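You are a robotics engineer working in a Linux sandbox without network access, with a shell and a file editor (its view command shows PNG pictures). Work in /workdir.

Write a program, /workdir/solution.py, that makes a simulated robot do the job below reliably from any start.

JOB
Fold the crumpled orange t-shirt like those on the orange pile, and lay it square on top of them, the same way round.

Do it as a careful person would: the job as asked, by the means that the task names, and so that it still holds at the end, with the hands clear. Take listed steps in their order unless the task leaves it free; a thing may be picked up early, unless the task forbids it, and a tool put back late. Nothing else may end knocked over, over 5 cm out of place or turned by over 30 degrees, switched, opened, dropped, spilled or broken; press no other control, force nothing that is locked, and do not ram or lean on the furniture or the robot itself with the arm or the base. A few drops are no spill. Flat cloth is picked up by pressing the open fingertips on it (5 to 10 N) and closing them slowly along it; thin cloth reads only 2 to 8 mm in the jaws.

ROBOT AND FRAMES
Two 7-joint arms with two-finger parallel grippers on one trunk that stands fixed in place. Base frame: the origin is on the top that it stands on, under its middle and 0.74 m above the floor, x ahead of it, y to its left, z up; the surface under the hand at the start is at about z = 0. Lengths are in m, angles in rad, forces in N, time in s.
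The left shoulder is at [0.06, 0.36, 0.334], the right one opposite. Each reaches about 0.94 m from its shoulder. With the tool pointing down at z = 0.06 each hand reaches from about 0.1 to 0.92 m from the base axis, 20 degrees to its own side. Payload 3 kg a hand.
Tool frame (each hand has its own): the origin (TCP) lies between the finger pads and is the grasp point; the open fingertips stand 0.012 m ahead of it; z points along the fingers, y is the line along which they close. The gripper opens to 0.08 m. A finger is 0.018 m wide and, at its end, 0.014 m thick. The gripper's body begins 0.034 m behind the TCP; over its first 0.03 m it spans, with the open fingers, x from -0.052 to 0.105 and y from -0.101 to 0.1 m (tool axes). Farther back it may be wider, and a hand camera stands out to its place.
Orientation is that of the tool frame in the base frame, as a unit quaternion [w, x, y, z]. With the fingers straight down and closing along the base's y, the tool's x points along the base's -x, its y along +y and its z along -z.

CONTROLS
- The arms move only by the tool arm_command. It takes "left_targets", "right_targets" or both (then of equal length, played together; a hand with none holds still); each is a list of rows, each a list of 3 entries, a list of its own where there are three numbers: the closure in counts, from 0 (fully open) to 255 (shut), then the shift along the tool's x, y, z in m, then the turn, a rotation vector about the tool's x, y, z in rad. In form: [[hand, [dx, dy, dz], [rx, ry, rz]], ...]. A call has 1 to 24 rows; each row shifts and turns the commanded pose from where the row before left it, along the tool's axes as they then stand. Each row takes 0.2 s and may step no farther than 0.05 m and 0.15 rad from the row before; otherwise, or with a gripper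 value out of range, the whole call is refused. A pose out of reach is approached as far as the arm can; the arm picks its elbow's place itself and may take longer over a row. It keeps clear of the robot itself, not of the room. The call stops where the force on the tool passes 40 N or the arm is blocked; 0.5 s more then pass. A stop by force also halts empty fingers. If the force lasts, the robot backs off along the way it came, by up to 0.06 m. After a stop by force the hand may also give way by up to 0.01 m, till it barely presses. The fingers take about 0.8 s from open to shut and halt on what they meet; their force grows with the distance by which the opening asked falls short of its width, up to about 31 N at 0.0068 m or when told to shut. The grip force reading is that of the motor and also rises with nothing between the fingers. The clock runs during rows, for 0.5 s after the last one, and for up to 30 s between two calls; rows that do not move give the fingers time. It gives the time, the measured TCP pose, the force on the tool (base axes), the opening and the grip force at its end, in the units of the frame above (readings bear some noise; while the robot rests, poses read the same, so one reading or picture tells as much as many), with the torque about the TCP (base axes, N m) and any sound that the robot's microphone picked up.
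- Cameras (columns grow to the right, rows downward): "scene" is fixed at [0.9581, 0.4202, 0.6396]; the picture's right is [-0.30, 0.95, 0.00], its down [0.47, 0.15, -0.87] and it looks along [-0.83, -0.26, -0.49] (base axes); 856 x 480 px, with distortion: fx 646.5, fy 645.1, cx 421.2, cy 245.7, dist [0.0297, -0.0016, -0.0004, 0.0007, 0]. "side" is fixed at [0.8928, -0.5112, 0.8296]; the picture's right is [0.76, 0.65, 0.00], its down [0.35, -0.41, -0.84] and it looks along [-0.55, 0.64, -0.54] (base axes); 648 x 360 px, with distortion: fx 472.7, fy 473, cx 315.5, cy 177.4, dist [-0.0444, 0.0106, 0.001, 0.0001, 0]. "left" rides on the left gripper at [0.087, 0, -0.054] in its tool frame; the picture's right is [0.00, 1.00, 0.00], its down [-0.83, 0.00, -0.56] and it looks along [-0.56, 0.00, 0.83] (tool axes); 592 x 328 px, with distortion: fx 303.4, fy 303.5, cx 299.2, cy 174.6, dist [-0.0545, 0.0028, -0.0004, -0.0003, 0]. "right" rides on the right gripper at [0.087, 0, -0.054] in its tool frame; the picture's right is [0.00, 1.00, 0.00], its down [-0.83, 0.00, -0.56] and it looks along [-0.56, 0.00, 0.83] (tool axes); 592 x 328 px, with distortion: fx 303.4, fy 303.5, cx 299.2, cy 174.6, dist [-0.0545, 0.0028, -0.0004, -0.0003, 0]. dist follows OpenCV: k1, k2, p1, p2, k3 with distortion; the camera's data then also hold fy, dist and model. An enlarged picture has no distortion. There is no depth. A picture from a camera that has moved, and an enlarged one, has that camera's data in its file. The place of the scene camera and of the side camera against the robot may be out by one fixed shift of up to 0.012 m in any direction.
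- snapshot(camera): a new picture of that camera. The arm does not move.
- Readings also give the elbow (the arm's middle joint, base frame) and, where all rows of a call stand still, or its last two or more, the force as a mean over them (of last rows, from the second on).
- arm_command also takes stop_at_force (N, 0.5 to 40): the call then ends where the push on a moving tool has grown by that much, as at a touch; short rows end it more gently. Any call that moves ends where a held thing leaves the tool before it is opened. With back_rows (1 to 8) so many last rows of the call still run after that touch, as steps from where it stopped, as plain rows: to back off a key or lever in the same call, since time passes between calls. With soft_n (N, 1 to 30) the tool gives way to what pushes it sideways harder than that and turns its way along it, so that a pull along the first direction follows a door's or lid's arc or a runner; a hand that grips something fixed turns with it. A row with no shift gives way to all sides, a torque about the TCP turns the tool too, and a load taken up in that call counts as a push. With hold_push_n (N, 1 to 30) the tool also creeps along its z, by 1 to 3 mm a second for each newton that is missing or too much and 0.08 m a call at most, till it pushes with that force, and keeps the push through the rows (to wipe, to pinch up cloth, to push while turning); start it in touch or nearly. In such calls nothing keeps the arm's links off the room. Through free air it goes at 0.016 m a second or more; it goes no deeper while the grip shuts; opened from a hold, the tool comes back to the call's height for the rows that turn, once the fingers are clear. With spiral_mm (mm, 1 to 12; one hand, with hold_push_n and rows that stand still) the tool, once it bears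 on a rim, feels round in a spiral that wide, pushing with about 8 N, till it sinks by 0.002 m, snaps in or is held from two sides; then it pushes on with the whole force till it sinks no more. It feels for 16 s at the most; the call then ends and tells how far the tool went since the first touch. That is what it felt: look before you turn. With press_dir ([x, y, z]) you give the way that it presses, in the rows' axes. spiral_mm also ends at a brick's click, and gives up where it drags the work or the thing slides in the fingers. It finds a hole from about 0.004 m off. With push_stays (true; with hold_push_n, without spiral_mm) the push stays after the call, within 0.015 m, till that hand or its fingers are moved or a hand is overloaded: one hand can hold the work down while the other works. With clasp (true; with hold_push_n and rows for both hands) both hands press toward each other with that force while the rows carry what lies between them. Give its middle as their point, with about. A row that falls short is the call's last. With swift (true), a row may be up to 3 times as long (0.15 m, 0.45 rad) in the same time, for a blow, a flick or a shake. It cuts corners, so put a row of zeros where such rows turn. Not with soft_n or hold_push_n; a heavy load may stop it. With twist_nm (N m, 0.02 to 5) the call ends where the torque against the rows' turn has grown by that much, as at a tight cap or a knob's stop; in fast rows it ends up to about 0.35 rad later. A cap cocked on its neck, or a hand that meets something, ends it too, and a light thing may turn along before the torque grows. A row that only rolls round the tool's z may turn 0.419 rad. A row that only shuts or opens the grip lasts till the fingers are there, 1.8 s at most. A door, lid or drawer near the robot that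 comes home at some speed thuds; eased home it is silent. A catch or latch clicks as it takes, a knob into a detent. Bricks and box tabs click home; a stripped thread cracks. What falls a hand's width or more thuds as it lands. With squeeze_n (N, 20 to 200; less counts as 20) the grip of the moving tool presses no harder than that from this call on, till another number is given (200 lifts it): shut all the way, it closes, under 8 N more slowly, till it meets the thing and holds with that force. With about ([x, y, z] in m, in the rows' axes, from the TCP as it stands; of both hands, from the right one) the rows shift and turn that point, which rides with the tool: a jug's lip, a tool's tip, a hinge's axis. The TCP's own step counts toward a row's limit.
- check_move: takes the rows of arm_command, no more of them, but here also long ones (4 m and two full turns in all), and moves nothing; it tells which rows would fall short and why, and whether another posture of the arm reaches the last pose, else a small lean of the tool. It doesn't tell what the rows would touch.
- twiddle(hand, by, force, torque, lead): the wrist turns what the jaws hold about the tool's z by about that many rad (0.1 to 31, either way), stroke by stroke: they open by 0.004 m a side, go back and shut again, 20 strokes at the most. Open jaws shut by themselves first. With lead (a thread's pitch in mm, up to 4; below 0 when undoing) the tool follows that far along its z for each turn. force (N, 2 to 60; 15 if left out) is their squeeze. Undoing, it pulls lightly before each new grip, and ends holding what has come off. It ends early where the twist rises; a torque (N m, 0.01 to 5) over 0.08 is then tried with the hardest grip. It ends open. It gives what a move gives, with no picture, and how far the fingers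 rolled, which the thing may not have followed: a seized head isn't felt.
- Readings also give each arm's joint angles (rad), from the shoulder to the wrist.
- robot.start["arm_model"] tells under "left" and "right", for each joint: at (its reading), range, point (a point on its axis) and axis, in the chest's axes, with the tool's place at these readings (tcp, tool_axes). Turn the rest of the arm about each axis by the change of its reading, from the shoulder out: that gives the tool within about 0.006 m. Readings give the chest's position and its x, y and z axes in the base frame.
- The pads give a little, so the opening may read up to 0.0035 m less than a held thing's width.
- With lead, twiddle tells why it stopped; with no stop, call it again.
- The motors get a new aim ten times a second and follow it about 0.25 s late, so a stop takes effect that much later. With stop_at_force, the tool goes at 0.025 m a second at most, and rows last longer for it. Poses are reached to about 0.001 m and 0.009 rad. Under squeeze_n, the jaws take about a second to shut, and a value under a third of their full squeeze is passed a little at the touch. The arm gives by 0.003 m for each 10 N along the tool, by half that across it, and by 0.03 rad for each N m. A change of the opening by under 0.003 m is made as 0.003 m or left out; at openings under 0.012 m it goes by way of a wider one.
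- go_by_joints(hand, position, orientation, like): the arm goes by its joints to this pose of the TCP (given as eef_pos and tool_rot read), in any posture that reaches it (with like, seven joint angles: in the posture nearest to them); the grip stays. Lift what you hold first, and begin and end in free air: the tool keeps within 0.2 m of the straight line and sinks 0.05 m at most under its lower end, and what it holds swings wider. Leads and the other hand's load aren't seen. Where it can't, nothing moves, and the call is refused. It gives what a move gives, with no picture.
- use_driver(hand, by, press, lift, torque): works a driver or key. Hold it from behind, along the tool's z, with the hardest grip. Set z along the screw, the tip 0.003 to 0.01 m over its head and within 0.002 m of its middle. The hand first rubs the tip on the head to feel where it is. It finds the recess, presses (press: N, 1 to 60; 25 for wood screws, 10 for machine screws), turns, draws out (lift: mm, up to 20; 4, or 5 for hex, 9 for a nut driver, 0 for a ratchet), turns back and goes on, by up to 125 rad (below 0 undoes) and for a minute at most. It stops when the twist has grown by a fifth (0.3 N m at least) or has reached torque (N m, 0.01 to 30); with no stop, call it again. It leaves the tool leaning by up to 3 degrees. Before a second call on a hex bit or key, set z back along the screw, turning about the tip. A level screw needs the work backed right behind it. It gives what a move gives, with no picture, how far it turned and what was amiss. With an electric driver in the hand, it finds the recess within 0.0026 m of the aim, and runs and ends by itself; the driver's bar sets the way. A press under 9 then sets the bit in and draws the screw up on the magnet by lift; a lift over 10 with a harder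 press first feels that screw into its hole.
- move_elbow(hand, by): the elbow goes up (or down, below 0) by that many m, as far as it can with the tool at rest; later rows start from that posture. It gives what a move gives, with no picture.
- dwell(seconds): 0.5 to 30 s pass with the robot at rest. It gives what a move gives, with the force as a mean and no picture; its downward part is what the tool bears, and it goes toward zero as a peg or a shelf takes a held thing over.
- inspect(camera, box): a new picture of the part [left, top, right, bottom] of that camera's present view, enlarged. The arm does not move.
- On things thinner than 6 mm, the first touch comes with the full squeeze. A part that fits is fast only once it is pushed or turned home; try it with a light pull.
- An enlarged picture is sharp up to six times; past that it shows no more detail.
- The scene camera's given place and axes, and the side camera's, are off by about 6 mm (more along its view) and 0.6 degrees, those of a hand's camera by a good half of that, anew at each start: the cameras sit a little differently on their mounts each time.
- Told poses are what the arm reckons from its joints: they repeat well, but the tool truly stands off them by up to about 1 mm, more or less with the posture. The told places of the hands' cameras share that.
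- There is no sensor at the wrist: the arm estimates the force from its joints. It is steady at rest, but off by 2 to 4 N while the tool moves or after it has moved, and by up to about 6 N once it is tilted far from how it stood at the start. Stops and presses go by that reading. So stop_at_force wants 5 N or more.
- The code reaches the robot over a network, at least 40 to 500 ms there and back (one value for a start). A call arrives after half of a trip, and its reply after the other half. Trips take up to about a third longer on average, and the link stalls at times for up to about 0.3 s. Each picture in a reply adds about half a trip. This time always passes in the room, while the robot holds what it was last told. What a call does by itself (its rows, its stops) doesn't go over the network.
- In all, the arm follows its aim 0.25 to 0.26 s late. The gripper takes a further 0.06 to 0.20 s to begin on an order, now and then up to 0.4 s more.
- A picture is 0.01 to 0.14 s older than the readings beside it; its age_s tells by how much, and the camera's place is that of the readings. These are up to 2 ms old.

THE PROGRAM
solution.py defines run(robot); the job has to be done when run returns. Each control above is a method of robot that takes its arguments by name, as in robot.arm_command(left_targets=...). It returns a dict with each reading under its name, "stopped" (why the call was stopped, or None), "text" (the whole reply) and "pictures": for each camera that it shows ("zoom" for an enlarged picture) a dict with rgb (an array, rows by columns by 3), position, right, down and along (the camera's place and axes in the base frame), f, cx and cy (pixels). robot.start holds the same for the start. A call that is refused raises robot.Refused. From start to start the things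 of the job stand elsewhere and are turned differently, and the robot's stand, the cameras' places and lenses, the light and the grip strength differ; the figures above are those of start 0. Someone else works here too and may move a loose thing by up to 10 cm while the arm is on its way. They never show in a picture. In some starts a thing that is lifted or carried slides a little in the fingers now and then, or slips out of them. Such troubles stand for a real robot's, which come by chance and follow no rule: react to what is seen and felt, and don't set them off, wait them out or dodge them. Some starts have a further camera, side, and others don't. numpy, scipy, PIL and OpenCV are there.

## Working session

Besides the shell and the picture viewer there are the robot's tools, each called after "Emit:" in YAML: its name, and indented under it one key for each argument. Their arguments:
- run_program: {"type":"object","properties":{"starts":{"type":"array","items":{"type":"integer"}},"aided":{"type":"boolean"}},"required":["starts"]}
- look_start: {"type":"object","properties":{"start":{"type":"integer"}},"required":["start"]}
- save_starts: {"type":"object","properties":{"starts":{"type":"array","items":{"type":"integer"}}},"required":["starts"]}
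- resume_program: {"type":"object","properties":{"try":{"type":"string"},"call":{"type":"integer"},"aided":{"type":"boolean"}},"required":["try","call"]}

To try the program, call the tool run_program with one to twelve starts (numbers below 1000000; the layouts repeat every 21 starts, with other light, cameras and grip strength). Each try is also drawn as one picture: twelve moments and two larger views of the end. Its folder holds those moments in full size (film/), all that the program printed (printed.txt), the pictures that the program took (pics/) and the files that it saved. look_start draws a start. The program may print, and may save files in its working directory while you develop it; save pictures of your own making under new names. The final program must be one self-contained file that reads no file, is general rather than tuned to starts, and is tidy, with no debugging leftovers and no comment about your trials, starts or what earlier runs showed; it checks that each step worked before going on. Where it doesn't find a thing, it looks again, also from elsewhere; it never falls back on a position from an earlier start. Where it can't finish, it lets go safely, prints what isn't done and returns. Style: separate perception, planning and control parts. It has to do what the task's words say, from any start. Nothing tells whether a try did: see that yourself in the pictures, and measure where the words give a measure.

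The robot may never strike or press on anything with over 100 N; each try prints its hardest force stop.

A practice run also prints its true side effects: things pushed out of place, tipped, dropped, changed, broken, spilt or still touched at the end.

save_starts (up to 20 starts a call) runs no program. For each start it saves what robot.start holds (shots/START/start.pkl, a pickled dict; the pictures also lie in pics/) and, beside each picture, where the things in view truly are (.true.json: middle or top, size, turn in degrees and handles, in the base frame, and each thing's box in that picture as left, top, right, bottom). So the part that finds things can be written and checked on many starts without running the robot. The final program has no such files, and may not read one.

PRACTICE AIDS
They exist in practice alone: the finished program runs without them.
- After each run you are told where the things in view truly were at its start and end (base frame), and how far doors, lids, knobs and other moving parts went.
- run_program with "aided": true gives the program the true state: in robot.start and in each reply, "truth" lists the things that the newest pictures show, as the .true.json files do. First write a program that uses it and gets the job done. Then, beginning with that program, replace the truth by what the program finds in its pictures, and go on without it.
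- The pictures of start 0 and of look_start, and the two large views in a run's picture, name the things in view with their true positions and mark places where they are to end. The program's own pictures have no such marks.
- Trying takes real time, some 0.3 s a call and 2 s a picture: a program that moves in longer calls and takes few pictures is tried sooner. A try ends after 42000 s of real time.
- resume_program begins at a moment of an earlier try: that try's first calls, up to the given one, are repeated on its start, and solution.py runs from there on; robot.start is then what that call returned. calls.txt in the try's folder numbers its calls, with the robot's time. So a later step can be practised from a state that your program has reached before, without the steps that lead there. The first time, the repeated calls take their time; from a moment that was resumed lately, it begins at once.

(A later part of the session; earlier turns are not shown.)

```bash
cd /workdir; cat dev/mock.py; cat dev/runlocal.py
```

```text
"""Rough local stand-in for the robot: kinematic arms, XPBD cloth, simple renderer."""
import numpy as np, cv2, os, pickle, time, json
from scipy.spatial.transform import Rotation as Rot
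from cloth import *; import kin, geo
SIDES=('left','right'); HERE=os.path.dirname(os.path.abspath(__file__))
CAM_P=np.array([0.087,0,-0.054]); CAM_R=np.array([[0,1,0],[-0.8266,0,-0.5628],[-0.5628,0,0.8266]])
PILES=[(.32,.53),(.37,.48),(.37,.58),(.37,.38),(.32,.38),(.32,.48),(.37,.38),(.37,.48),(.37,.48),(.37,.38),(.32,.38),(.32,.33),(.37,.43),(.37,.58),(.37,.48),(.37,.38),(.37,.38),(.37,.38),(.37,.38),(.37,.38),(.27,.53)]
def boxmesh(c,R,H,n=2):
    V=[];T=[];g=np.linspace(-1,1,n+1)
    for ax in range(3):
        for sg in(-1,1):
            o=len(V)
            for a in g:
                for b in g: V.append(np.roll([sg,a,b],ax))
            for i in range(n):
                for j in range(n): k=o+i*(n+1)+j; T+=[[k,k+1,k+n+1],[k+1,k+n+2,k+n+1]]
    return c+(np.array(V)*H)@R.T,np.array(T)
def capmesh(a,b,r):
    d=b-a; L=np.linalg.norm(d); z=d/max(L,1e-9); x=np.cross(z,[0.3,0.5,0.8]); x/=np.linalg.norm(x); y=np.cross(z,x)
    prof=[(-r,0),(-.7*r,.7*r),(0,r),(L/3,r),(2*L/3,r),(L,r),(L+.7*r,.7*r),(L+r,0)]; an=np.arange(10)*np.pi/5
    V=np.concatenate([a+z*h+q*(np.outer(np.cos(an),x)+np.outer(np.sin(an),y)) for h,q in prof])
    return V,np.array([t for i in range(7) for j in range(10) for t in([i*10+j,i*10+(j+1)%10,i*10+10+j],[i*10+(j+1)%10,i*10+10+(j+1)%10,i*10+10+j])])
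def heap(seed,c):
    f=f'{HERE}/heaps/{seed}_{c.n}.npy'
    if os.path.exists(f): return np.load(f)
    rs=np.random.RandomState(seed); B=f32([box([0,0,-0.02],np.eye(3),[2,2,0.02],0.0015,0.6)]); k=rs.randint(c.n); p0=c.x[k,:3].copy()
    c.w[k]=0; ph=rs.rand(4)*6.3
    for i in range(520):
        t=i/100; z=min(t*0.45,0.7) if t<2.4 else max(0.06,0.7-(t-2.4)*0.3); a=np.clip(t-2,0,1)*0.05
        c.tgt[k,:3]=[p0[0]+a*np.sin(3*t+ph[0]),p0[1]+a*np.sin(2.3*t+ph[1]),z+0.003]
        if i==460: c.w[k]=1
        c.step(B)
    x=c.x.copy(); x[:,:2]-=x[:,:2].mean(0); os.makedirs(HERE+'/heaps',exist_ok=True); np.save(f,x); return x
class Robot:
    class Refused(Exception): pass
    def __init__(s,seed,out=None,flat=None,trouble=False,**kw):
        rs=s.rs=np.random.RandomState(seed+1000); s.out=out; s.trouble=trouble; s.frames=[]; s.warn=[]; s.calls=0; s.npic=0
        px,py=PILES[seed%21]; s.pile=np.array([px,py]); s.pile_yaw=np.radians(1); s.table=(px-0.43,px+0.37,py-1.06,py+0.14)
        c=s.c=Cloth(**kw); a=rs.rand()*6.28; ctr=[px+rs.uniform(-.07,.03),py-rs.uniform(.35,.44),0]
        if flat is None: x=heap(seed%40,c)[:,:3]
        else: ctr=[flat[0],flat[1],0]; a=flat[2]; x=(s.c.rest-[0,0.245,0])*([1,1,.0015] if flat[3] else [-1,1,-.0015])+[0,0,.003]
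        c.x[:,:3]=Rot.from_euler('z',a).apply(x)+ctr; c.v[:]=0
        s.t=0; s.trip=rs.uniform(.04,.5); s.strength=rs.uniform(15,34); s.cast=rs.uniform(.8,1.1)*rs.uniform(.94,1.06,3); s.H={}
        for k,y in zip(SIDES,(py-0.12,py-0.6)):
            p=np.array([rs.uniform(.45,.6),y,rs.uniform(.27,.37)]); R=np.diag([-1.,1,-1])
            s.H[k]=dict(cp=p.copy(),cR=R.copy(),p=p.copy(),R=R.copy(),m=p.copy(),mR=R.copy(),q=kin.ik(k,p,R)[0],w=0.08,cw=0.08,held=None,F=np.zeros(3),bias=rs.randn(3),
                        ep=rs.randn(3)*0.002,eR=Rot.from_rotvec(rs.randn(3)*0.0035).as_matrix(),ap=p.copy(),aR=R.copy())
        s.tex=s.texture(); s.start=s.reply(); s.start['pictures']={k:s.picture(k) for k in SIDES}; s.cpu=time.process_time()
    def texture(s):
        D=s.c.D; u,v=np.meshgrid(np.arange(-400,400)/1000,np.arange(0,600)/1000); tex=[]
        n=cv2.GaussianBlur(np.random.RandomState(0).randn(*u.shape),(0,0),1.5)*0.15+1
        for sd in(1,-1):
            im=np.ones(u.shape+(3,))*[186,94,38]*n[...,None]; dep=D['front'] if sd>0 else D['back']
            e=np.hypot(u/(D['neck'][0]+.015),(v-D['neck'][1])/(dep+.015)); im[(e<1)&(e>.9)]*=.8; im[np.abs(v-.016)<.002]*=.85
            if sd>0:
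                r=np.hypot(u,v-D['print_y']); im[r<.058]=(205,205,190); im[r<.043]=(50,88,90); im[r<.019]=(205,205,190); im[r<.007]=(50,88,90)
            tex.append(im)
        return f32(tex)
    def render(s,cam,W,Ht):
        c=s.c; ms=[(c.x[:,:3],c.T,None)]
        for k,h in s.H.items():
            p,R=h['p'],h['R']
            for i,(a,b,r) in enumerate(kin.capsules(k,h['q'])[:9]): ms.append(capmesh(a,b,r)+((200,200,200),))
            ms.append(boxmesh(p+R@[0,0,-.066],R,[.03,.1,.032],4)+((200,200,200),))
            for sg in(-1,1): ms+=[boxmesh(p+R@[0,sg*(h['w']/2+.007),.001],R,[.009,.007,.011])+((50,48,46),),boxmesh(p+R@[0,sg*(h['w']/2+.016),-.02],R,[.01,.008,.018])+((160,163,160),)]
            if np.linalg.norm(cam['position']-p-R@CAM_P)>.02: ms.append(boxmesh(p+R@CAM_P,R,[.016]*3)+((30,30,30),))
        for a,b,r in kin.POLE: ms.append(capmesh(a,b,r)+((55,55,65),))
        PR=Rot.from_euler('z',s.pile_yaw).as_matrix(); ms.append(boxmesh(np.r_[s.pile,.0205],PR,[.122,.1075,.0205],6)+((186,94,38),))
        V=np.concatenate([m[0] for m in ms]); o=np.cumsum([0]+[len(m[0]) for m in ms]); T=i32(np.concatenate([m[1]+k for m,k in zip(ms,o)])); part=np.concatenate([[i]*len(m[1]) for i,m in enumerate(ms)])
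        uv=geo.project(cam,V); z=(V-cam['position'])@cam['along']; iz=np.where((z>.012)&(uv[:,0]>-9e3),1/np.maximum(z,1e-3),-1)
        out=np.zeros((Ht*W,4),np.float32); ids=np.full(Ht*W,-1,np.int32); raster(v4(np.c_[uv,iz]),T,len(T),W,Ht,out,ids,0)
        U,Vv=np.meshgrid(np.arange(W),np.arange(Ht)); x=(U.ravel()-cam['cx'])/cam['f']; y=(Vv.ravel()-cam['cy'])/cam['f']
        if 'dist' in cam:
            k=1
            for _ in range(4): k=1+cam['dist'][0]*(x*x+y*y)/k**2
            x,y=x/k,y/k
        ray=np.outer(x,cam['right'])+np.outer(y,cam['down'])+cam['along']; d=np.where(ray[:,2]<-1e-3,-cam['position'][2]/np.minimum(ray[:,2],-1e-3),1e3); G=cam['position']+ray*d[:,None]
        tb=s.table; on=(G[:,0]>tb[0])&(G[:,0]<tb[1])&(G[:,1]>tb[2])&(G[:,1]<tb[3]); im=np.where(on[:,None],[155.,157,148],[52.,88,54]); depth=np.where(on,d,3.)
        m=(ids>=0)&(out[:,2]*depth>.999); t=T[ids[m]]; b=np.c_[1-out[m,0]-out[m,1],out[m,:2]]; pt=part[ids[m]]; depth[m]=1/out[m,2]
        N=np.cross(V[t[:,1]]-V[t[:,0]],V[t[:,2]]-V[t[:,0]]); N/=np.linalg.norm(N,axis=1,keepdims=True)+1e-12; N*=-np.sign((N*ray[m]).sum(1))[:,None]
        col=np.array([q[2] or (0,0,0) for q in ms],float)[pt]; cl=pt==0; r=(c.rest[t[cl]]*b[cl][...,None]).sum(1)
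        col[cl]=s.tex[(c.side[ids[m][cl]]<0)*1,np.clip(r[:,1]*1000,0,599).astype(int),np.clip(r[:,0]*1000+400,0,799).astype(int)]
        pl=(pt==len(ms)-1)&(N[:,2]>.9); r=((V[t[pl]]*b[pl][...,None]).sum(1)-np.r_[s.pile,0])@PR
        col[pl]=s.tex[0,np.clip((c.D['neck'][1]-.122+.01-r[:,0])*1000,0,599).astype(int),(r[:,1]*1000+400).astype(int)]
        im[m]=col*(.62+.38*N@[.25,.15,.956])[:,None]; im=f32(im.reshape(Ht,W,3)); depth=f32(depth.reshape(Ht,W))
        ao=np.clip((depth-cv2.GaussianBlur(np.minimum(depth,3),(0,0),4))/.03,0,1)*(depth<2.9); im*=(1-.35*ao)[...,None]
        return im
    def picture(s,k,box_=None):
        h=s.H[k]; mk=lambda p,R:dict(position=h['p']+h['R']@p,**dict(zip(('right','down','along'),R@h['R'].T)))
        lens=dict(f=303.4,fy=303.4,cx=299.2,cy=174.6,dist=np.array([-.0545,0,0,0,0]),model='radial')
        if box_ is not None:
            l,t,r,b=box_; z=min(592/(r-l),328/(b-t))*.97; lens=dict(f=303.4*z,cx=296-((l+r)/2-299.2)*z,cy=164-((t+b)/2-174.6)*z)
        im=s.render({**mk(CAM_P+h['ep'],CAM_R@h['eR']),**lens},592,328); im=cv2.GaussianBlur(im,(0,0),.9)*s.cast+s.rs.randn(328,592,1)*2
        pic={**mk(CAM_P,CAM_R),**lens,'rgb':np.clip(im,0,255).astype(np.uint8),'age_s':.03}; return pic
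    def overview(s):
        p=np.array([1.35,-0.35,1.05]); a=np.array([.35,0,.17])-p; a/=np.linalg.norm(a); r=np.cross(a,[0,0,1]); r/=np.linalg.norm(r)
        im=np.clip(s.render(dict(position=p,right=r,down=np.cross(a,r),along=a,f=330,cx=140,cy=115),280,230),0,255).astype(np.uint8)
        cv2.putText(im,'%d %.0fs'%(s.calls,s.t),(2,12),0,.45,(255,255,0),1); return im
    def reply(s,stopped=None):
        d=dict(stopped=stopped,text='',clock=round(s.t,1),pictures={}); c=s.c
        for k,h in s.H.items():
            q=Rot.from_matrix(h['R']).as_quat(); d[k+'_eef_pos']=list(map(float,h['p'].round(4))); d[k+'_tool_rot']=list(map(float,q[[3,0,1,2]].round(3)))
            d[k+'_wrist_force']=d[k+'_mean force']=list(map(float,(h['F']+h['bias']+s.rs.randn(3)*.8).round(1))); d[k+'_width']=round(h['w'],4); d[k+'_gripper_force']=s.strength if h['cw']<h['w']+1e-4<.02 else 0.1
            d[k+'_joint angles']=list(h['q'].round(3))
        P=lambda k:list(map(float,c.x[c.marks[k],:3].round(3)))
        d['truth']=[dict(name='orange t-shirt',own_corners=[P('hem-'),P('hem+'),P('tip+'),P('tip-')],neck=list(map(float,((c.x[c.marks['neck+']]+c.x[c.marks['neck-']])[:3]/2).round(3))))]
        s.cpu=time.process_time(); return d
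    def note(s,m): s.warn.append('call %d t=%.1f: %s'%(s.calls,s.t,m))
    def tick(s,push=()):
        c=s.c; tb=s.table; B=[box([(tb[0]+tb[1])/2,(tb[2]+tb[3])/2,-.02],np.eye(3),[(tb[1]-tb[0])/2,(tb[3]-tb[2])/2,.02],.0015,c.mu_table),
           box(np.r_[s.pile,.0205],Rot.from_euler('z',s.pile_yaw).as_matrix(),[.114,.1,.0125],.009,.6),box([0,0,.3],np.eye(3),[0.005,0.005,.3],.045,.3)]
        B+=[box([.05,y,.2],np.eye(3),[.015,.005,.2],.07,.3) for y in(-.36,.36)]; active=False
        for k,h in s.H.items():
            p0=h['p'].copy()
            for a,b in(('m','ap'),('p','m')): h[a]=h[a]+(h[b]-h[a])*.085
            for a,b in(('mR','aR'),('R','mR')):
                w=kin.logR(h[a].T@h[b])
                if w@w>1e-10: h[a]=h[a]@Rot.from_rotvec(w*.085).as_matrix()
            p,R=h['p'],h['R']; low=p[2]+.012*R[2,2]-.009*abs(R[2,0])-(h['w']/2+.012)*abs(R[2,1]); fl=s.floor(p); h['press']=0
            if low<fl: p[2]+=fl-low; h['press']=(p[2]-h['ap'][2])*3300
            if h['cw']<h['w']-1e-5 and h['held'] is None and h['w']>.012:
                L=(c.x[:,:3]-p)@R; i=np.flatnonzero((abs(L[:,0])<.0105)&(abs(L[:,1])<h['w']/2+.011)&(L[:,2]>-.03)&(L[:,2]<.0145)&(c.w>0)); L=L[i]; E=L.copy()
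                if len(i):
                    mid,half=(L[:,1].max()+L[:,1].min())/2,np.ptp(L[:,1])/2; E[:,1]=.002*(L[:,1]-mid)/max(half,.005); E[:,2]=np.maximum(-.03,np.minimum(L[:,2],.0095)-.85*np.maximum(0,half-.008-abs(L[:,1]-mid)))
                h['held']=[i,L,E,h['w']]; c.w[i]=0; h['stop']=min(.012,.0012+.00022*len(i)) if len(i) else 0
            if h['held'] is not None and h['cw']>h['w']+.002: s.drop(h); h['held']=None
            h['w']+=np.clip(max(h['cw'],h.get('stop',0) if h['held'] is not None else 0)-h['w'],-.001,.001)
            if h['held'] is not None and len(h['held'][0]):
                i,L,E,w0=h['held']; f=np.clip((w0-h['w'])/(w0-h['stop']),0,1); c.tgt[i,:3]=p+(L+(E-L)*f)@R.T; active=True; h['F']=h['F']*.8+.2*c.f[i,:3].sum(0)
                if f>=1 and np.linalg.norm(h['F'])>s.strength*.9 and not h['press']: s.note(k+' torn out'); s.drop(h)
                elif s.trouble and p[2]>.15 and s.rs.rand()<.00012: s.note(k+' slipped'); s.drop(h)
            else: h['F']=np.zeros(3)
            mv=(p-p0)/10; near=np.linalg.norm(c.x[:,:3]-p,axis=1).min()<.13; active|=near
            if near: B+=[box(p0+R@[0,0,-.066],R,[.02,.09,.022],.011,.3,mv),box(p0+R@[0,0,-.18],R,[.01,.01,.06],.04,.3,mv),box(p0+R@[.07,0,-.06],R,[.025,.005,.005],.011,.3,mv)]+[box(p0+R@[0,sg*(h['w']/2+.009),-.016],R,[.004,.002,.017],.005,.3,mv) for sg in(-1,1)]
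        c.calm=0 if active or np.percentile(np.abs(c.v[:,:3]).max(1),99)>.01 else c.calm+1
        if c.calm<20: c.step(f32(B)); s.busy=getattr(s,'busy',0)+.01
        s.t+=.01
    def drop(s,h): i=h['held'][0]; s.c.w[i]=1; h['held'][0]=i[:0]; h['stop']=0
    def floor(s,p):
        tb=s.table
        if not(tb[0]<p[0]<tb[1] and tb[2]<p[1]<tb[3]): return -1
        return .041 if (abs(p[:2]-s.pile)<[.122,.1075]).all() else .0005
    def wait(s,t):
        for _ in range(int(round(t*100))): s.tick()
    def begin(s): s.calls+=1; s.wait(min(30,time.process_time()-s.cpu)+s.trip/2)
    def end(s,stopped=None):
        s.wait(s.trip/2)
        if s.out: s.frames.append(s.overview())
        return s.reply(stopped)
    def arm_command(s,left_targets=None,right_targets=None,swift=False,stop_at_force=None,hold_push_n=None,squeeze_n=None,push_stays=None):
        rows={k:r for k,r in zip(SIDES,(left_targets,right_targets)) if r is not None}; n=len(next(iter(rows.values()))); lim=3 if swift else 1
        json.dumps(rows)
        for r in rows.values():
            if len(r)!=n or not 1<=n<=24 or any(not 0<=g<=255 or np.linalg.norm(d)>.05*lim or np.linalg.norm(w)>(max(.419,.15*lim) if abs(w[0])+abs(w[1])<1e-9 else .15*lim) for g,d,w in r) or swift and hold_push_n: raise s.Refused('bad rows')
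        s.begin(); stopped=None; F0={k:s.H[k]['F'].copy() for k in rows}
        for i in range(n):
            old={};T=.2
            for k,r in rows.items():
                h=s.H[k]; g,d,w=r[i]; old[k]=(h['ap'].copy(),h['aR'].copy()); h['cp']=h['cp']+h['cR']@d; h['cR']=h['cR']@Rot.from_rotvec(w).as_matrix()
                q,e,er=kin.ik(k,h['cp'],h['cR'],h['q'],25); T=max(T,np.abs(q-h['q']).max()/2.2); h['q']=q; h['goal']=kin.fk(k,q)[:2] if e>.003 or er>.02 else (h['cp'].copy(),h['cR'].copy())
                if e>.006 or er>.05: s.note('%s short by %.3f m %.2f rad at %s q=%s'%(k,e,er,h['cp'].round(2),q.round(1)))
                cw=.08*(1-g/255)
                if abs(cw-h['cw'])>1e-4 and np.abs(np.r_[d,w]).max()<1e-6: T=max(T,abs(cw-h['w'])/.1+.2)
                h['cw']=cw
                if stop_at_force: T=max(T,np.linalg.norm(d)/.025)
            g=kin.clearance(s.H['left']['q'],s.H['right']['q'])
            if g[0]<.005: s.note('clearance %.3f %s %s L%s R%s'%(g[0],g[1],g[2],s.H['left']['cp'].round(2),s.H['right']['cp'].round(2)))
            m=int(round(T*100))
            for j in range(1,m+1):
                for k in rows:
                    h=s.H[k]; p,R=old[k]
                    if hold_push_n and h.get('press',0)<hold_push_n: dz=h['cR'][:,2]*(.00016 if not h.get('press') else .00005); p+=dz; h['cp']=h['cp']+dz; h['goal']=(h['goal'][0]+dz,h['goal'][1])
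                    h['ap']=p+(h['goal'][0]-p)*j/m; h['aR']=R@Rot.from_rotvec(kin.logR(R.T@h['goal'][1])*j/m).as_matrix()
                s.tick()
                if stop_at_force and any(np.linalg.norm(s.H[k]['F']-F0[k])+s.H[k]['press']>stop_at_force for k in rows): stopped='touch'
                if any(s.H[k]['press']>40 for k in rows): stopped='force'; s.note('pressed 40 N')
                if stopped: break
            if stopped:
                for k in rows: h=s.H[k]; h['cp']=h['p'].copy(); h['cR']=h['R'].copy(); h['ap']=h['p'].copy(); h['aR']=h['R'].copy()
                break
        s.wait(.5); return s.end(stopped)
    def check_move(s,**kw): return dict(text='',stopped=None)
    def dwell(s,seconds): s.begin(); s.wait(seconds); return s.end()
    def shot(s,name,k,box_=None):
        s.begin(); pic=s.picture(k,box_); s.wait(s.trip); s.npic+=1
        if s.out: cv2.imwrite(f'{s.out}/pics/{s.calls:03d}_{name}.png',pic['rgb'][:,:,::-1]); json.dump({a:np.asarray(b).tolist() for a,b in pic.items() if a!='rgb'},open(f'{s.out}/pics/{s.calls:03d}_{name}.json','w'))
        r=s.reply(); r['pictures']={name:pic}; return r
    def snapshot(s,camera): return s.shot(camera,camera if camera in SIDES else 'left')
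    def inspect(s,camera,box): return s.shot('zoom',camera,box)
    def verdict(s):
        c=s.c; P=(c.x[:,:2]-s.pile)@Rot.from_euler('z',s.pile_yaw).as_matrix()[:2,:2]; lo,hi=P.min(0),P.max(0); edge=np.r_[lo+[.122,.1075],hi-[.122,.1075]]
        neck=(P[c.marks['neck+']]+P[c.marks['neck-']])/2; k=np.argmin(np.linalg.norm(c.rest-[0,c.D['print_y']+.08,1],axis=1)); top=c.x[np.linalg.norm(P-P[k],axis=1)<.012,2].max()-c.x[k,2]
        return dict(ok=bool(np.abs(edge).max()<.025 and np.abs(hi-lo-[.244,.215]).max()<.025 and top<.003 and abs(neck[1])<.025 and neck[0]<-.08),edges=(edge*1000).round().astype(int).tolist(),neck=(neck*1000).round().astype(int).tolist(),top=round(float(top),3),zmax=round(float(c.x[:,2].max()),3))
    def film(s,name='film',cols=7,first=0,most=35):
        F=s.frames[first:]; F=[F[int(i)] for i in np.linspace(0,len(F)-1,min(most,len(F)))]; F+=[F[0]*0]*(-len(F)%cols)
        cv2.imwrite(f'{s.out}/{name}.png',np.vstack([np.hstack(F[i:i+cols]) for i in range(0,len(F),cols)])[:,:,::-1])
import sys,os,time,shutil,traceback,contextlib,importlib.util,argparse
os.environ['OMP_NUM_THREADS']=os.environ['OPENBLAS_NUM_THREADS']='1'
sys.path.insert(0,os.path.dirname(os.path.abspath(__file__)))
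import mock,pickle,cv2; cv2.setNumThreads(1)
ap=argparse.ArgumentParser(); ap.add_argument('seeds',nargs='+',type=int); ap.add_argument('-f',default='/workdir/solution.py'); ap.add_argument('-k',default='{}'); ap.add_argument('-o',default='/workdir/local'); a=ap.parse_args()
src=open(a.f).read()
def one(seed):
    out=f'{a.o}/{seed}'; shutil.rmtree(out,ignore_errors=True); os.makedirs(out+'/pics'); os.chdir(out); t=time.time()
    r=mock.Robot(seed,out,**eval(a.k)); ns={'__name__':'solution'}; err=''
    with open('printed.txt','w',buffering=1) as f, contextlib.redirect_stdout(f):
        try: exec(compile(src,a.f,'exec'),ns); ns['run'](r)
        except Exception: err=traceback.format_exc()[-600:]; print(err)
    r.wait(1); r.frames.append(r.overview()); r.film(); open('warn.txt','w').write('\n'.join(r.warn)); pickle.dump((r.c.x,r.frames),open('end.pkl','wb'))
    last=open('printed.txt').read().strip().split('\n')[-1][:100]
    print(seed,'sim %.0fs busy %.0fs real %.0fs'%(r.t,getattr(r,'busy',0),time.time()-t),r.verdict(),'warn',len(r.warn),'|',last,err,flush=True)
if len(a.seeds)==1: one(a.seeds[0])
else:
    import multiprocessing as mp
    with mp.Pool(2) as p: list(p.imap_unordered(one,a.seeds))
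```

```bash
cd /workdir; cat dev/cloth.py; cat dev/kin.py; cat dev/geo.py
```

```text
import numpy as np, cv2
from scipy.spatial import Delaunay
from jit import jit
@jit
def integrate(x:'V',xp:'V',v:'V',nrm:'V',w:'F',tgt:'V',n:'i',dt:'f',damp:'f',air:'f',frac:'f'):
    g=vec(0.0,0.0,-9.81)*dt
    for i in range(n):
        xp[i]=x[i]
        if w[i]>0.0:
            m=nrm[i]; u=v[i]*damp+g; s=dot(u,m)
            x[i]+=(u-m*(s*min(air*(abs(s)+0.15),0.5)))*dt
        else: x[i]+=(tgt[i]-x[i])*frac
    return 0
@jit
def stretch(x:'V',xp:'V',w:'F',E:'I',L:'F',n:'i',alpha:'f',soft:'f',visc:'f',f:'V'):
    for e in range(n):
        a=E[e+e]; b=E[e+e+1]; wa=w[a]; wb=w[b]; d=x[b]-x[a]; l=sqrt(dot(d,d))+1e-9; c=l-L[e]
        if c<0.0: c*=soft
        d=d*(c/(l*(wa+wb+alpha)))+(d-xp[b]+xp[a])*visc
        x[a]+=d*wa; x[b]-=d*wb; f[a]+=d; f[b]-=d
    return 0
@jit
def bend(x:'V',w:'F',B:'I',K:'V',n:'i',k:'f'):
    for e in range(n):
        j=e*4; a=B[j]; b=B[j+1]; c=B[j+2]; d=B[j+3]; q=K[e]
        s=(x[a]*X(q)+x[b]*Y(q)+x[c]*Z(q)+x[d]*W(q))*k
        x[a]-=s*(X(q)*w[a]); x[b]-=s*(Y(q)*w[b]); x[c]-=s*(Z(q)*w[c]); x[d]-=s*(W(q)*w[d])
    return 0
@jit
def broad(x:'V',uv:'V',w:'F',T:'I',n:'i',nt:'i',head:'I',nxt:'I',P:'I',start:'I',cap:'i',cell:'f',r:'f',near:'f'):
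    for i in range(32768): head[i]=-1
    for i in range(n):
        p=x[i]/cell; h=((toi(X(p))&31)<<10)|((toi(Y(p))&31)<<5)|(toi(Z(p))&31); nxt[i]=head[h]; head[h]=i
    m=0
    for t in range(nt):
        start[t]=m; a=T[t*3]; b=T[t*3+1]; c=T[t*3+2]; A=x[a]; e1=x[b]-A; e2=x[c]-A
        lo=(min(min(A,x[b]),x[c])-r)/cell; hi=(max(max(A,x[b]),x[c])+r)/cell
        N=cross(e1,e2); ar=sqrt(dot(N,N))+1e-12; N=N/ar; g1=cross(e2,N)/ar; g2=cross(N,e1)/ar; cu=(uv[a]+uv[b]+uv[c])/3.0; mg=-r*45.0
        for i in range(toi(X(lo)),toi(X(hi))+1):
            for j in range(toi(Y(lo)),toi(Y(hi))+1):
                for k in range(toi(Z(lo)),toi(Z(hi))+1):
                    q=head[((i&31)<<10)|((j&31)<<5)|(k&31)]
                    while q>=0:
                        d=x[q]-A
                        if abs(dot(d,N))<r+0.002:
                            u=dot(d,g1); v=dot(d,g2)
                            if u>mg and v>mg and 1.0-u-v>mg and q!=a and q!=b and q!=c and m<cap:
                                d=uv[q]-cu
                                if dot(d,d)>near: P[m]=q; m+=1
                        q=nxt[q]
    start[nt]=m
    return m
@jit
def narrow(x:'V',xp:'V',w:'F',T:'I',nt:'i',P:'I',start:'I',th:'f',mu:'f',cap:'f'):
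    for t in range(nt):
        if start[t]==start[t+1]: continue
        a=T[t*3]; b=T[t*3+1]; c=T[t*3+2]; A=x[a]; e1=x[b]-A; e2=x[c]-A
        N=cross(e1,e2); ar=1.0/(sqrt(dot(N,N))+1e-12); N=N*ar; g1=cross(e2,N)*ar; g2=cross(N,e1)*ar
        for m in range(start[t],start[t+1]):
            q=P[m]; d=x[q]-A; u=dot(d,g1); v=dot(d,g2); s=1.0-u-v
            if min(min(u,v),s)<-0.12: continue
            h=dot(d,N)
            if abs(h)>th+th: continue
            d=x[q]-x[a]*s-x[b]*u-x[c]*v; h=dot(d,N); r=d-(xp[q]-xp[a]*s-xp[b]*u-xp[c]*v); hr=dot(r,N); sg=1.0
            if h-hr<0.0: sg=-1.0
            pen=th-h*sg
            if pen<=0.0: continue
            pen=min(pen,max(0.0,-hr*sg)+cap); r=r-N*hr
            h=sqrt(dot(r,r))+1e-12; h=min(1.0,mu*pen/h); d=(N*(pen*sg)-r*h)/(w[q]+w[a]*s*s+w[b]*u*u+w[c]*v*v+0.05)
            x[q]+=d*w[q]; x[a]-=d*(w[a]*s); x[b]-=d*(w[b]*u); x[c]-=d*(w[c]*v)
    return 0
@jit
def boxes(x:'V',xp:'V',w:'F',n:'i',B:'V',nb:'i',t:'f'):
    for b in range(nb):
        j=b*7; c=B[j]+B[j+5]*t; e0=B[j+1]; e1=B[j+2]; e2=B[j+3]; H=B[j+4]; rad=X(B[j+6]); mu=Y(B[j+6]); R2=Z(B[j+6])
        for i in range(n):
            d=x[i]-c
            if dot(d,d)>R2 or w[i]==0.0: continue
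            l=vec(dot(d,e0),dot(d,e1),dot(d,e2)); o=l-max(min(l,H),-H); s=dot(o,o)
            if s>rad*rad: continue
            if s>1e-14: s=sqrt(s); o=o/s; pen=rad-s
            else:
                q=H-abs(l); pen=min(min(X(q),Y(q)),Z(q)); o=l/(abs(l)+1e-12)
                if X(q)==pen: o=o*vec(1.0,0.0,0.0)
                elif Y(q)==pen: o=o*vec(0.0,1.0,0.0)
                else: o=o*vec(0.0,0.0,1.0)
                pen+=rad
            pen=min(pen,0.0015); N=e0*X(o)+e1*Y(o)+e2*Z(o); r=x[i]-xp[i]-B[j+5]; r=r-N*dot(r,N)
            s=sqrt(dot(r,r))+1e-12; s=min(1.0,mu*pen/s); x[i]+=N*pen-r*s
    return 0
@jit
def finish(x:'V',xp:'V',v:'V',n:'i',idt:'f'):
    for i in range(n):
        u=(x[i]-xp[i])*idt; s=sqrt(dot(u,u))+1e-9; v[i]=u*min(1.0,2.5/s)
    return 0
@jit
def normals(x:'V',T:'I',n:'i',nt:'i',N:'V'):
    for i in range(n): N[i]=0.0
    for t in range(nt):
        a=T[t*3]; b=T[t*3+1]; c=T[t*3+2]; m=cross(x[b]-x[a],x[c]-x[a]); N[a]+=m; N[b]+=m; N[c]+=m
    for i in range(n): m=N[i]; N[i]=m/(sqrt(dot(m,m))+1e-12)
    return 0
@jit
def raster(p:'V',T:'I',nt:'i',Wd:'i',Ht:'i',out:'V',ids:'I',base:'i'):
    for t in range(nt):
        A=p[T[t*3]]; B=p[T[t*3+1]]; C=p[T[t*3+2]]; lo=min(min(A,B),C); hi=max(max(A,B),C)
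        if Z(lo)<=0.0: continue
        e1=B-A; e2=C-A; det=X(e1)*Y(e2)-Y(e1)*X(e2)
        if abs(det)<1e-9: continue
        for j in range(max(0,toi(Y(lo))+1),min(Ht,toi(Y(hi))+1)):
            dy=tof(j)-Y(A)
            for i in range(max(0,toi(X(lo))+1),min(Wd,toi(X(hi))+1)):
                dx=tof(i)-X(A); u=(dx*Y(e2)-dy*X(e2))/det; v=(dy*X(e1)-dx*Y(e1))/det
                if min(min(u,v),1.0-u-v)<-1e-5: continue
                z=Z(A)+Z(e1)*u+Z(e2)*v; k=j*Wd+i
                if z>Z(out[k]): out[k]=vec(u,v,z); ids[k]=t+base
    return 0
f32=lambda a:np.ascontiguousarray(a,np.float32); i32=lambda a:np.ascontiguousarray(a,np.int32)
def v4(a): a=np.asarray(a); return f32(np.concatenate([a,np.zeros(a.shape[:-1]+(4-a.shape[-1],))],-1))
DIM=dict(hem=(0.175,0),pit=(0.175,0.275),cuff=(0.214,0.262),tip=(0.268,0.353),sh=(0.16,0.428),neck=(0.056,0.475),front=0.033,back=0.02,print_y=0.297)
def mesh(h=0.017,D=DIM,layers=2):
    pts=[];index={};tris=[];side=[];uvs=[]
    def line(a,b): a,b=np.array(a,float),np.array(b,float); k=max(1,round(np.linalg.norm(b-a)/h)); return [a+(b-a)*i/k for i in range(k)]
    m=lambda p:(-p[0],p[1])
    for s in (1,-1)[:layers]:
        nx,ny=D['neck']; dep=D['front'] if s>0 else D['back']; k=round((2*nx+1.1*dep)/h)
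        segs=[(line(m(D['hem']),D['hem']),0),(line(D['hem'],D['pit']),1),(line(D['pit'],D['cuff']),1),(line(D['cuff'],D['tip']),0),(line(D['tip'],D['sh']),1),(line(D['sh'],D['neck']),1),
              ([np.array([nx*np.cos(a),ny-dep*np.sin(a)]) if s>0 else np.array([nx*(1-2*a/np.pi),ny-dep*np.sin(a)]) for a in np.arange(k)*np.pi/k],0),
              (line(m(D['neck']),m(D['sh'])),1),(line(m(D['sh']),m(D['tip'])),1),(line(m(D['tip']),m(D['cuff'])),0),(line(m(D['cuff']),m(D['pit'])),1),(line(m(D['pit']),m(D['hem'])),1)]
        Bd=np.array([p for l,_ in segs for p in l]); seam=[bool(k or i==0) for l,k in segs for i in range(len(l))]; poly=f32(Bd*1000)
        inn=[(x+h/2*(j%2)+s*h/4,y+(s>0)*h*0.29) for j,y in enumerate(np.arange(h*0.75,0.7,h*0.866)) for x in np.arange(-0.45,0.45,h)]
        inn=np.array([p for p in inn if cv2.pointPolygonTest(poly,(p[0]*1000,p[1]*1000),True)>h*600]); P=np.vstack([Bd,inn])
        for it in range(6):
            T=np.array([t for t in Delaunay(P).simplices if cv2.pointPolygonTest(poly,tuple(map(float,P[t].mean(0)*1000)),True)>1.0])
            if it<5:
                S=np.zeros_like(P);c=np.zeros(len(P))
                for a in range(3): np.add.at(S,T[:,a],P[T].mean(1)); np.add.at(c,T[:,a],1)
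                P[len(Bd):]=(S/np.maximum(c,1)[:,None])[len(Bd):]
        ids=[]
        for i,p in enumerate(P):
            sm=i<len(Bd) and seam[i]; key=tuple(np.round(p,5))+((0,) if sm else (s,))
            if key not in index: index[key]=len(pts); pts.append([p[0],p[1],0 if sm else s])
            ids.append(index[key])
        T=np.array(ids)[T]; tris+=list(T if s>0 else T[:,::-1]); side+=[s]*len(T)
    return np.array(pts),np.array(tris),np.array(side)
class Cloth:
    def __init__(s,bendk=0.012,mu=0.5,mu_table=0.5,air=4.0,D=DIM,layers=1,h=0.014):
        s.D=D; s.layers=layers; s.h=h; s.rest,T,s.side=mesh(h,D,layers); s.T=i32(T); s.n=len(s.rest); R=s.rest[:,:2]; s.th=0.0024 if layers==2 else 0.0042
        if layers==1: s.rest[:,2]=0
        ed={}
        for ti,t in enumerate(T):
            for k in range(3): ed.setdefault(tuple(sorted((t[k],t[(k+1)%3]))),[]).append((t[(k+2)%3],s.side[ti]))
        E=np.array(list(ed)); E=E[np.random.RandomState(0).permutation(len(E))]; s.E=i32(E); s.L=f32(np.linalg.norm(R[E[:,0]]-R[E[:,1]],axis=1)); s.E2=i32(E[::-1]); s.L2=f32(s.L[::-1])
        B=[];K=[]
        for (a,b),o in ed.items():
            if len(o)==2 and o[0][1]==o[1][1]:
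                q=[a,b,o[0][0],o[1][0]]; B.append(q); K.append(np.linalg.svd(np.c_[R[q],np.ones(4)].T)[2][-1])
        p=np.random.RandomState(0).permutation(len(B)); s.B=i32(np.array(B)[p]); s.K=f32(np.array(K)[p])
        s.x=v4(s.rest*[1,1,0.0015]+[0,0,0.003]); s.xp=s.x.copy(); s.v=s.x*0; s.N=s.x*0; s.f=s.x*0; s.tgt=s.x*0; s.w=np.ones(s.n,np.float32)
        s.uv=v4(s.rest*[1,1,0.02]); s.bendk,s.mu,s.mu_table,s.air=bendk,mu,mu_table,air
        s.head=np.zeros(32768,np.int32); s.nxt=np.zeros(s.n,np.int32); s.P=np.zeros(300000,np.int32); s.start=np.zeros(len(T)+1,np.int32); s.calm=0
        s.marks={k+sg:int(np.argmin(np.linalg.norm(R-np.array(D[k])*[m,1],axis=1))) for k in('hem','tip','sh','neck','cuff','pit') for sg,m in(('+',1),('-',-1))}
    def step(s,B,sub=10,dt=0.001):
        """B: (nb,7,4) boxes: centre, axes, half size, motion per substep, (radius, mu, reach^2)"""
        normals(s.x,s.T,s.n,len(s.T),s.N); s.f[:]=0; x,xp,w=s.x,s.xp,s.w
        vm=float(np.abs(s.v).max()); s.np=broad(x,s.uv,w,s.T,s.n,len(s.T),s.head,s.nxt,s.P,s.start,len(s.P),0.022,s.th+0.0016+min(0.006,vm*0.007),(s.h*1.25)**2)
        for k in range(sub):
            integrate(x,xp,s.v,s.N,w,s.tgt,s.n,dt,1-1.5*dt,s.air*dt,1/(sub-k))
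            bend(x,w,s.B,s.K,len(s.B),s.bendk)
            stretch(x,xp,w,s.E,s.L,len(s.L),0.05,0.25,0.01,s.f); stretch(x,xp,w,s.E2,s.L2,len(s.L),0.05,0.25,0.01,s.f)
            narrow(x,xp,w,s.T,len(s.T),s.P,s.start,s.th,s.mu,0.0001)
            boxes(x,xp,w,s.n,B,len(B),float(k+1)); finish(x,xp,s.v,s.n,1/dt)
        s.f*=0.11/s.n/dt/dt/sub
def box(c,R,H,rad,mu,move=(0,0,0)):
    return v4([c,R[:,0],R[:,1],R[:,2],H,move,[rad,mu,(np.linalg.norm(H)+rad)**2]])
import numpy as np
from scipy.spatial.transform import Rotation as Rot
A=[0,0,0,0.0825,-0.0825,0,0.088]; D=[0.334,0,0.316,0,0.384,0,0.207]; AL=np.array([0,-1,1,1,-1,1,1])*np.pi/2
LO=np.array([-2.862,-1.728,-2.862,-3.037,-2.862,0.0175,-2.862]); HI=np.array([2.862,1.728,2.862,-0.105,2.862,3.7175,2.862])
BASE={'left':np.array([0.06,0.36,0]),'right':np.array([0.06,-0.36,0])}
CA,SA=np.cos(AL),np.sin(AL)
END=Rot.from_euler('z',-np.pi/4+np.pi).as_matrix()
def fk(side,q):
    R=np.eye(3);p=BASE[side].copy();P=np.empty((7,3));Z=np.empty((7,3))
    c,s=np.cos(q),np.sin(q)
    for i in range(7):
        p=p+R@np.array([A[i],-SA[i]*D[i],CA[i]*D[i]])
        R=R@np.array([[c[i],-s[i],0],[s[i]*CA[i],c[i]*CA[i],-SA[i]],[s[i]*SA[i],c[i]*SA[i],CA[i]]])
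        P[i]=p;Z[i]=R[:,2]
    return p,R@END,P,Z
def logR(M):
    v=np.array([M[2,1]-M[1,2],M[0,2]-M[2,0],M[1,0]-M[0,1]])/2; s=np.linalg.norm(v); c=(np.trace(M)-1)/2
    if s<1e-6: return v if c>0 else Rot.from_matrix(M).as_rotvec()
    return v/s*np.arctan2(s,c)
Q0=np.array([0,-0.2,0,-2.2,0,2.0,0.785])
def ik(side,pos,R,q=None,iters=60,null=0.02):
    if q is None:
        q=Q0.copy(); d=pos-BASE[side]; q[0]=np.arctan2(d[1],d[0])
    q=q.copy()
    for it in range(iters):
        p,Rq,P,Z=fk(side,q); e=np.r_[pos-p,0.3*logR(R@Rq.T)]
        if it and np.abs(e).max()<3e-4: break
        J=np.vstack([np.cross(Z,p-P).T,0.3*Z.T])
        W=np.ones(7)
        for _ in range(2):
            Jw=J*W; G=W[:,None]*Jw.T@np.linalg.inv(Jw@Jw.T+2e-4*np.eye(6))
            n=np.linalg.norm(e); g=np.zeros(7); g[2]=-q[2]*null; g[4]=-q[4]*null*0.3
            g+=0.3*(np.maximum(0,LO+0.25-q)-np.maximum(0,q-HI+0.25))
            dq=G@(e*min(1,0.08/max(n,1e-9))); dq+=(g-G@(J@g))*W
            hit=((q+dq<LO)|(q+dq>HI))&(W>0.5)
            if not hit.any(): break
            W[hit]=1e-3
        q=np.clip(q+dq*min(1,0.4/max(np.abs(dq).max(),1e-9)),LO,HI)
    p,Rq,P,Z=fk(side,q)
    return q,np.linalg.norm(pos-p),np.linalg.norm(logR(R@Rq.T))
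def capsules(side,q):
    p,R,P,Z=fk(side,q); T=lambda *v:p+R@np.array(v)
    b=BASE[side]
    return [(b+[-0.02,0,0.0],b+[0,0,0.14],0.085),(b+[0,0,0.14],P[0],0.065),(P[0]-0.06*Z[1],P[0]+0.06*Z[1],0.065),(P[0],P[2],0.062),(P[3]-0.055*Z[3],P[3]+0.055*Z[3],0.06),
            (P[3]+0.0825*np.cross(Z[4],Z[3])*0,P[4],0.058),(P[4]-0.0*Z[5],P[4]+0.07*Z[5],0.055),(P[4],T(0,0,-0.207),0.05),(T(0,0,-0.25),T(0,0,-0.11),0.05),
            (T(0,-0.072,-0.066),T(0,0.072,-0.066),0.034),(T(0.03,0,-0.075),T(0.09,0,-0.056),0.02),(T(-0.04,0,-0.06),T(-0.04,0,-0.125),0.018)]
def segdist(a,b,c,d):
    u,v,w=b-a,d-c,a-c; uu,uv,vv,uw,vw=(u*u).sum(-1),(u*v).sum(-1),(v*v).sum(-1),(u*w).sum(-1),(v*w).sum(-1)
    s=np.clip((uv*vw-vv*uw)/(uu*vv-uv*uv+1e-12),0,1); t=np.clip((uv*s+vw)/(vv+1e-12),0,1); s=np.clip((uv*t-uw)/(uu+1e-12),0,1)
    return np.linalg.norm(w+s[...,None]*u-t[...,None]*v,axis=-1)
POLE=[(np.array([0,0,0.]),np.array([0,0,0.1]),0.055),(np.array([0,0,0.1]),np.array([-0.12,0,0.9]),0.025)]
def gap(C1,C2):
    a,b,r=map(np.array,zip(*C1)); c,d,s=map(np.array,zip(*C2))
    G=segdist(a[:,None],b[:,None],c[None],d[None])-r[:,None]-s[None]
    i=np.unravel_index(G.argmin(),G.shape); return G[i],(int(i[0]),int(i[1]))
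def clearance(ql,qr):
    L,R=capsules('left',ql),capsules('right',qr)
    return min([gap(L,R)+('LR',),gap(L[6:],L[:3]+POLE)+('Lself',),gap(R[6:],R[:3]+POLE)+('Rself',)],key=lambda t:t[0])
import numpy as np, cv2, json, pickle, glob
def project(cam,P):
    P=np.asarray(P,float)-np.asarray(cam['position'])
    x=P@np.asarray(cam['right']);y=P@np.asarray(cam['down']);z=P@np.asarray(cam['along'])
    ok=z>1e-3; z=np.where(ok,z,1e-3)
    x=x/z;y=y/z
    r2=x*x+y*y
    if cam.get('dist') is not None:
        k1,k2,p1,p2,k3=cam['dist']
        s=1+k1*r2+k2*r2**2+k3*r2**3
        x,y=x*s+2*p1*x*y+p2*(r2+2*x*x),y*s+p1*(r2+2*y*y)+2*p2*x*y
    u=cam['f']*x+cam['cx'];v=cam.get('fy',cam['f'])*y+cam['cy']
    ok&=r2<2.5
    return np.stack([np.where(ok,u,-1e4),np.where(ok,v,-1e4)],-1)
def ortho(cam,x0,x1,y0,y1,res=0.002,z=0.0):
    xs=np.arange(x1,x0,-res);ys=np.arange(y1,y0,-res)
    X,Y=np.meshgrid(xs,ys,indexing='ij')
    uv=project(cam,np.stack([X,Y,np.full_like(X,z)],-1)).astype(np.float32)
    return cv2.remap(cam['rgb'],uv[...,0],uv[...,1],cv2.INTER_LINEAR)
def grid(im,x0,x1,y0,y1,res=0.002,step=0.1):
    im=im.copy()
    for x in np.arange(np.ceil(x0/step)*step,x1,step):
        r=int(round((x1-x)/res)); im[r:r+1,::4]=(255,255,0); cv2.putText(im,f'{x:.1f}',(2,r-2),0,0.4,(255,255,0),1)
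    for y in np.arange(np.ceil(y0/step)*step,y1,step):
        c=int(round((y1-y)/res)); im[::4,c:c+1]=(255,255,0); cv2.putText(im,f'{y:.1f}',(c+2,12),0,0.4,(255,255,0),1)
    return im
def load(path):
    cam=json.load(open(path[:-4]+'.json')); cam['rgb']=cv2.imread(path)[:,:,::-1].copy(); return cam
```

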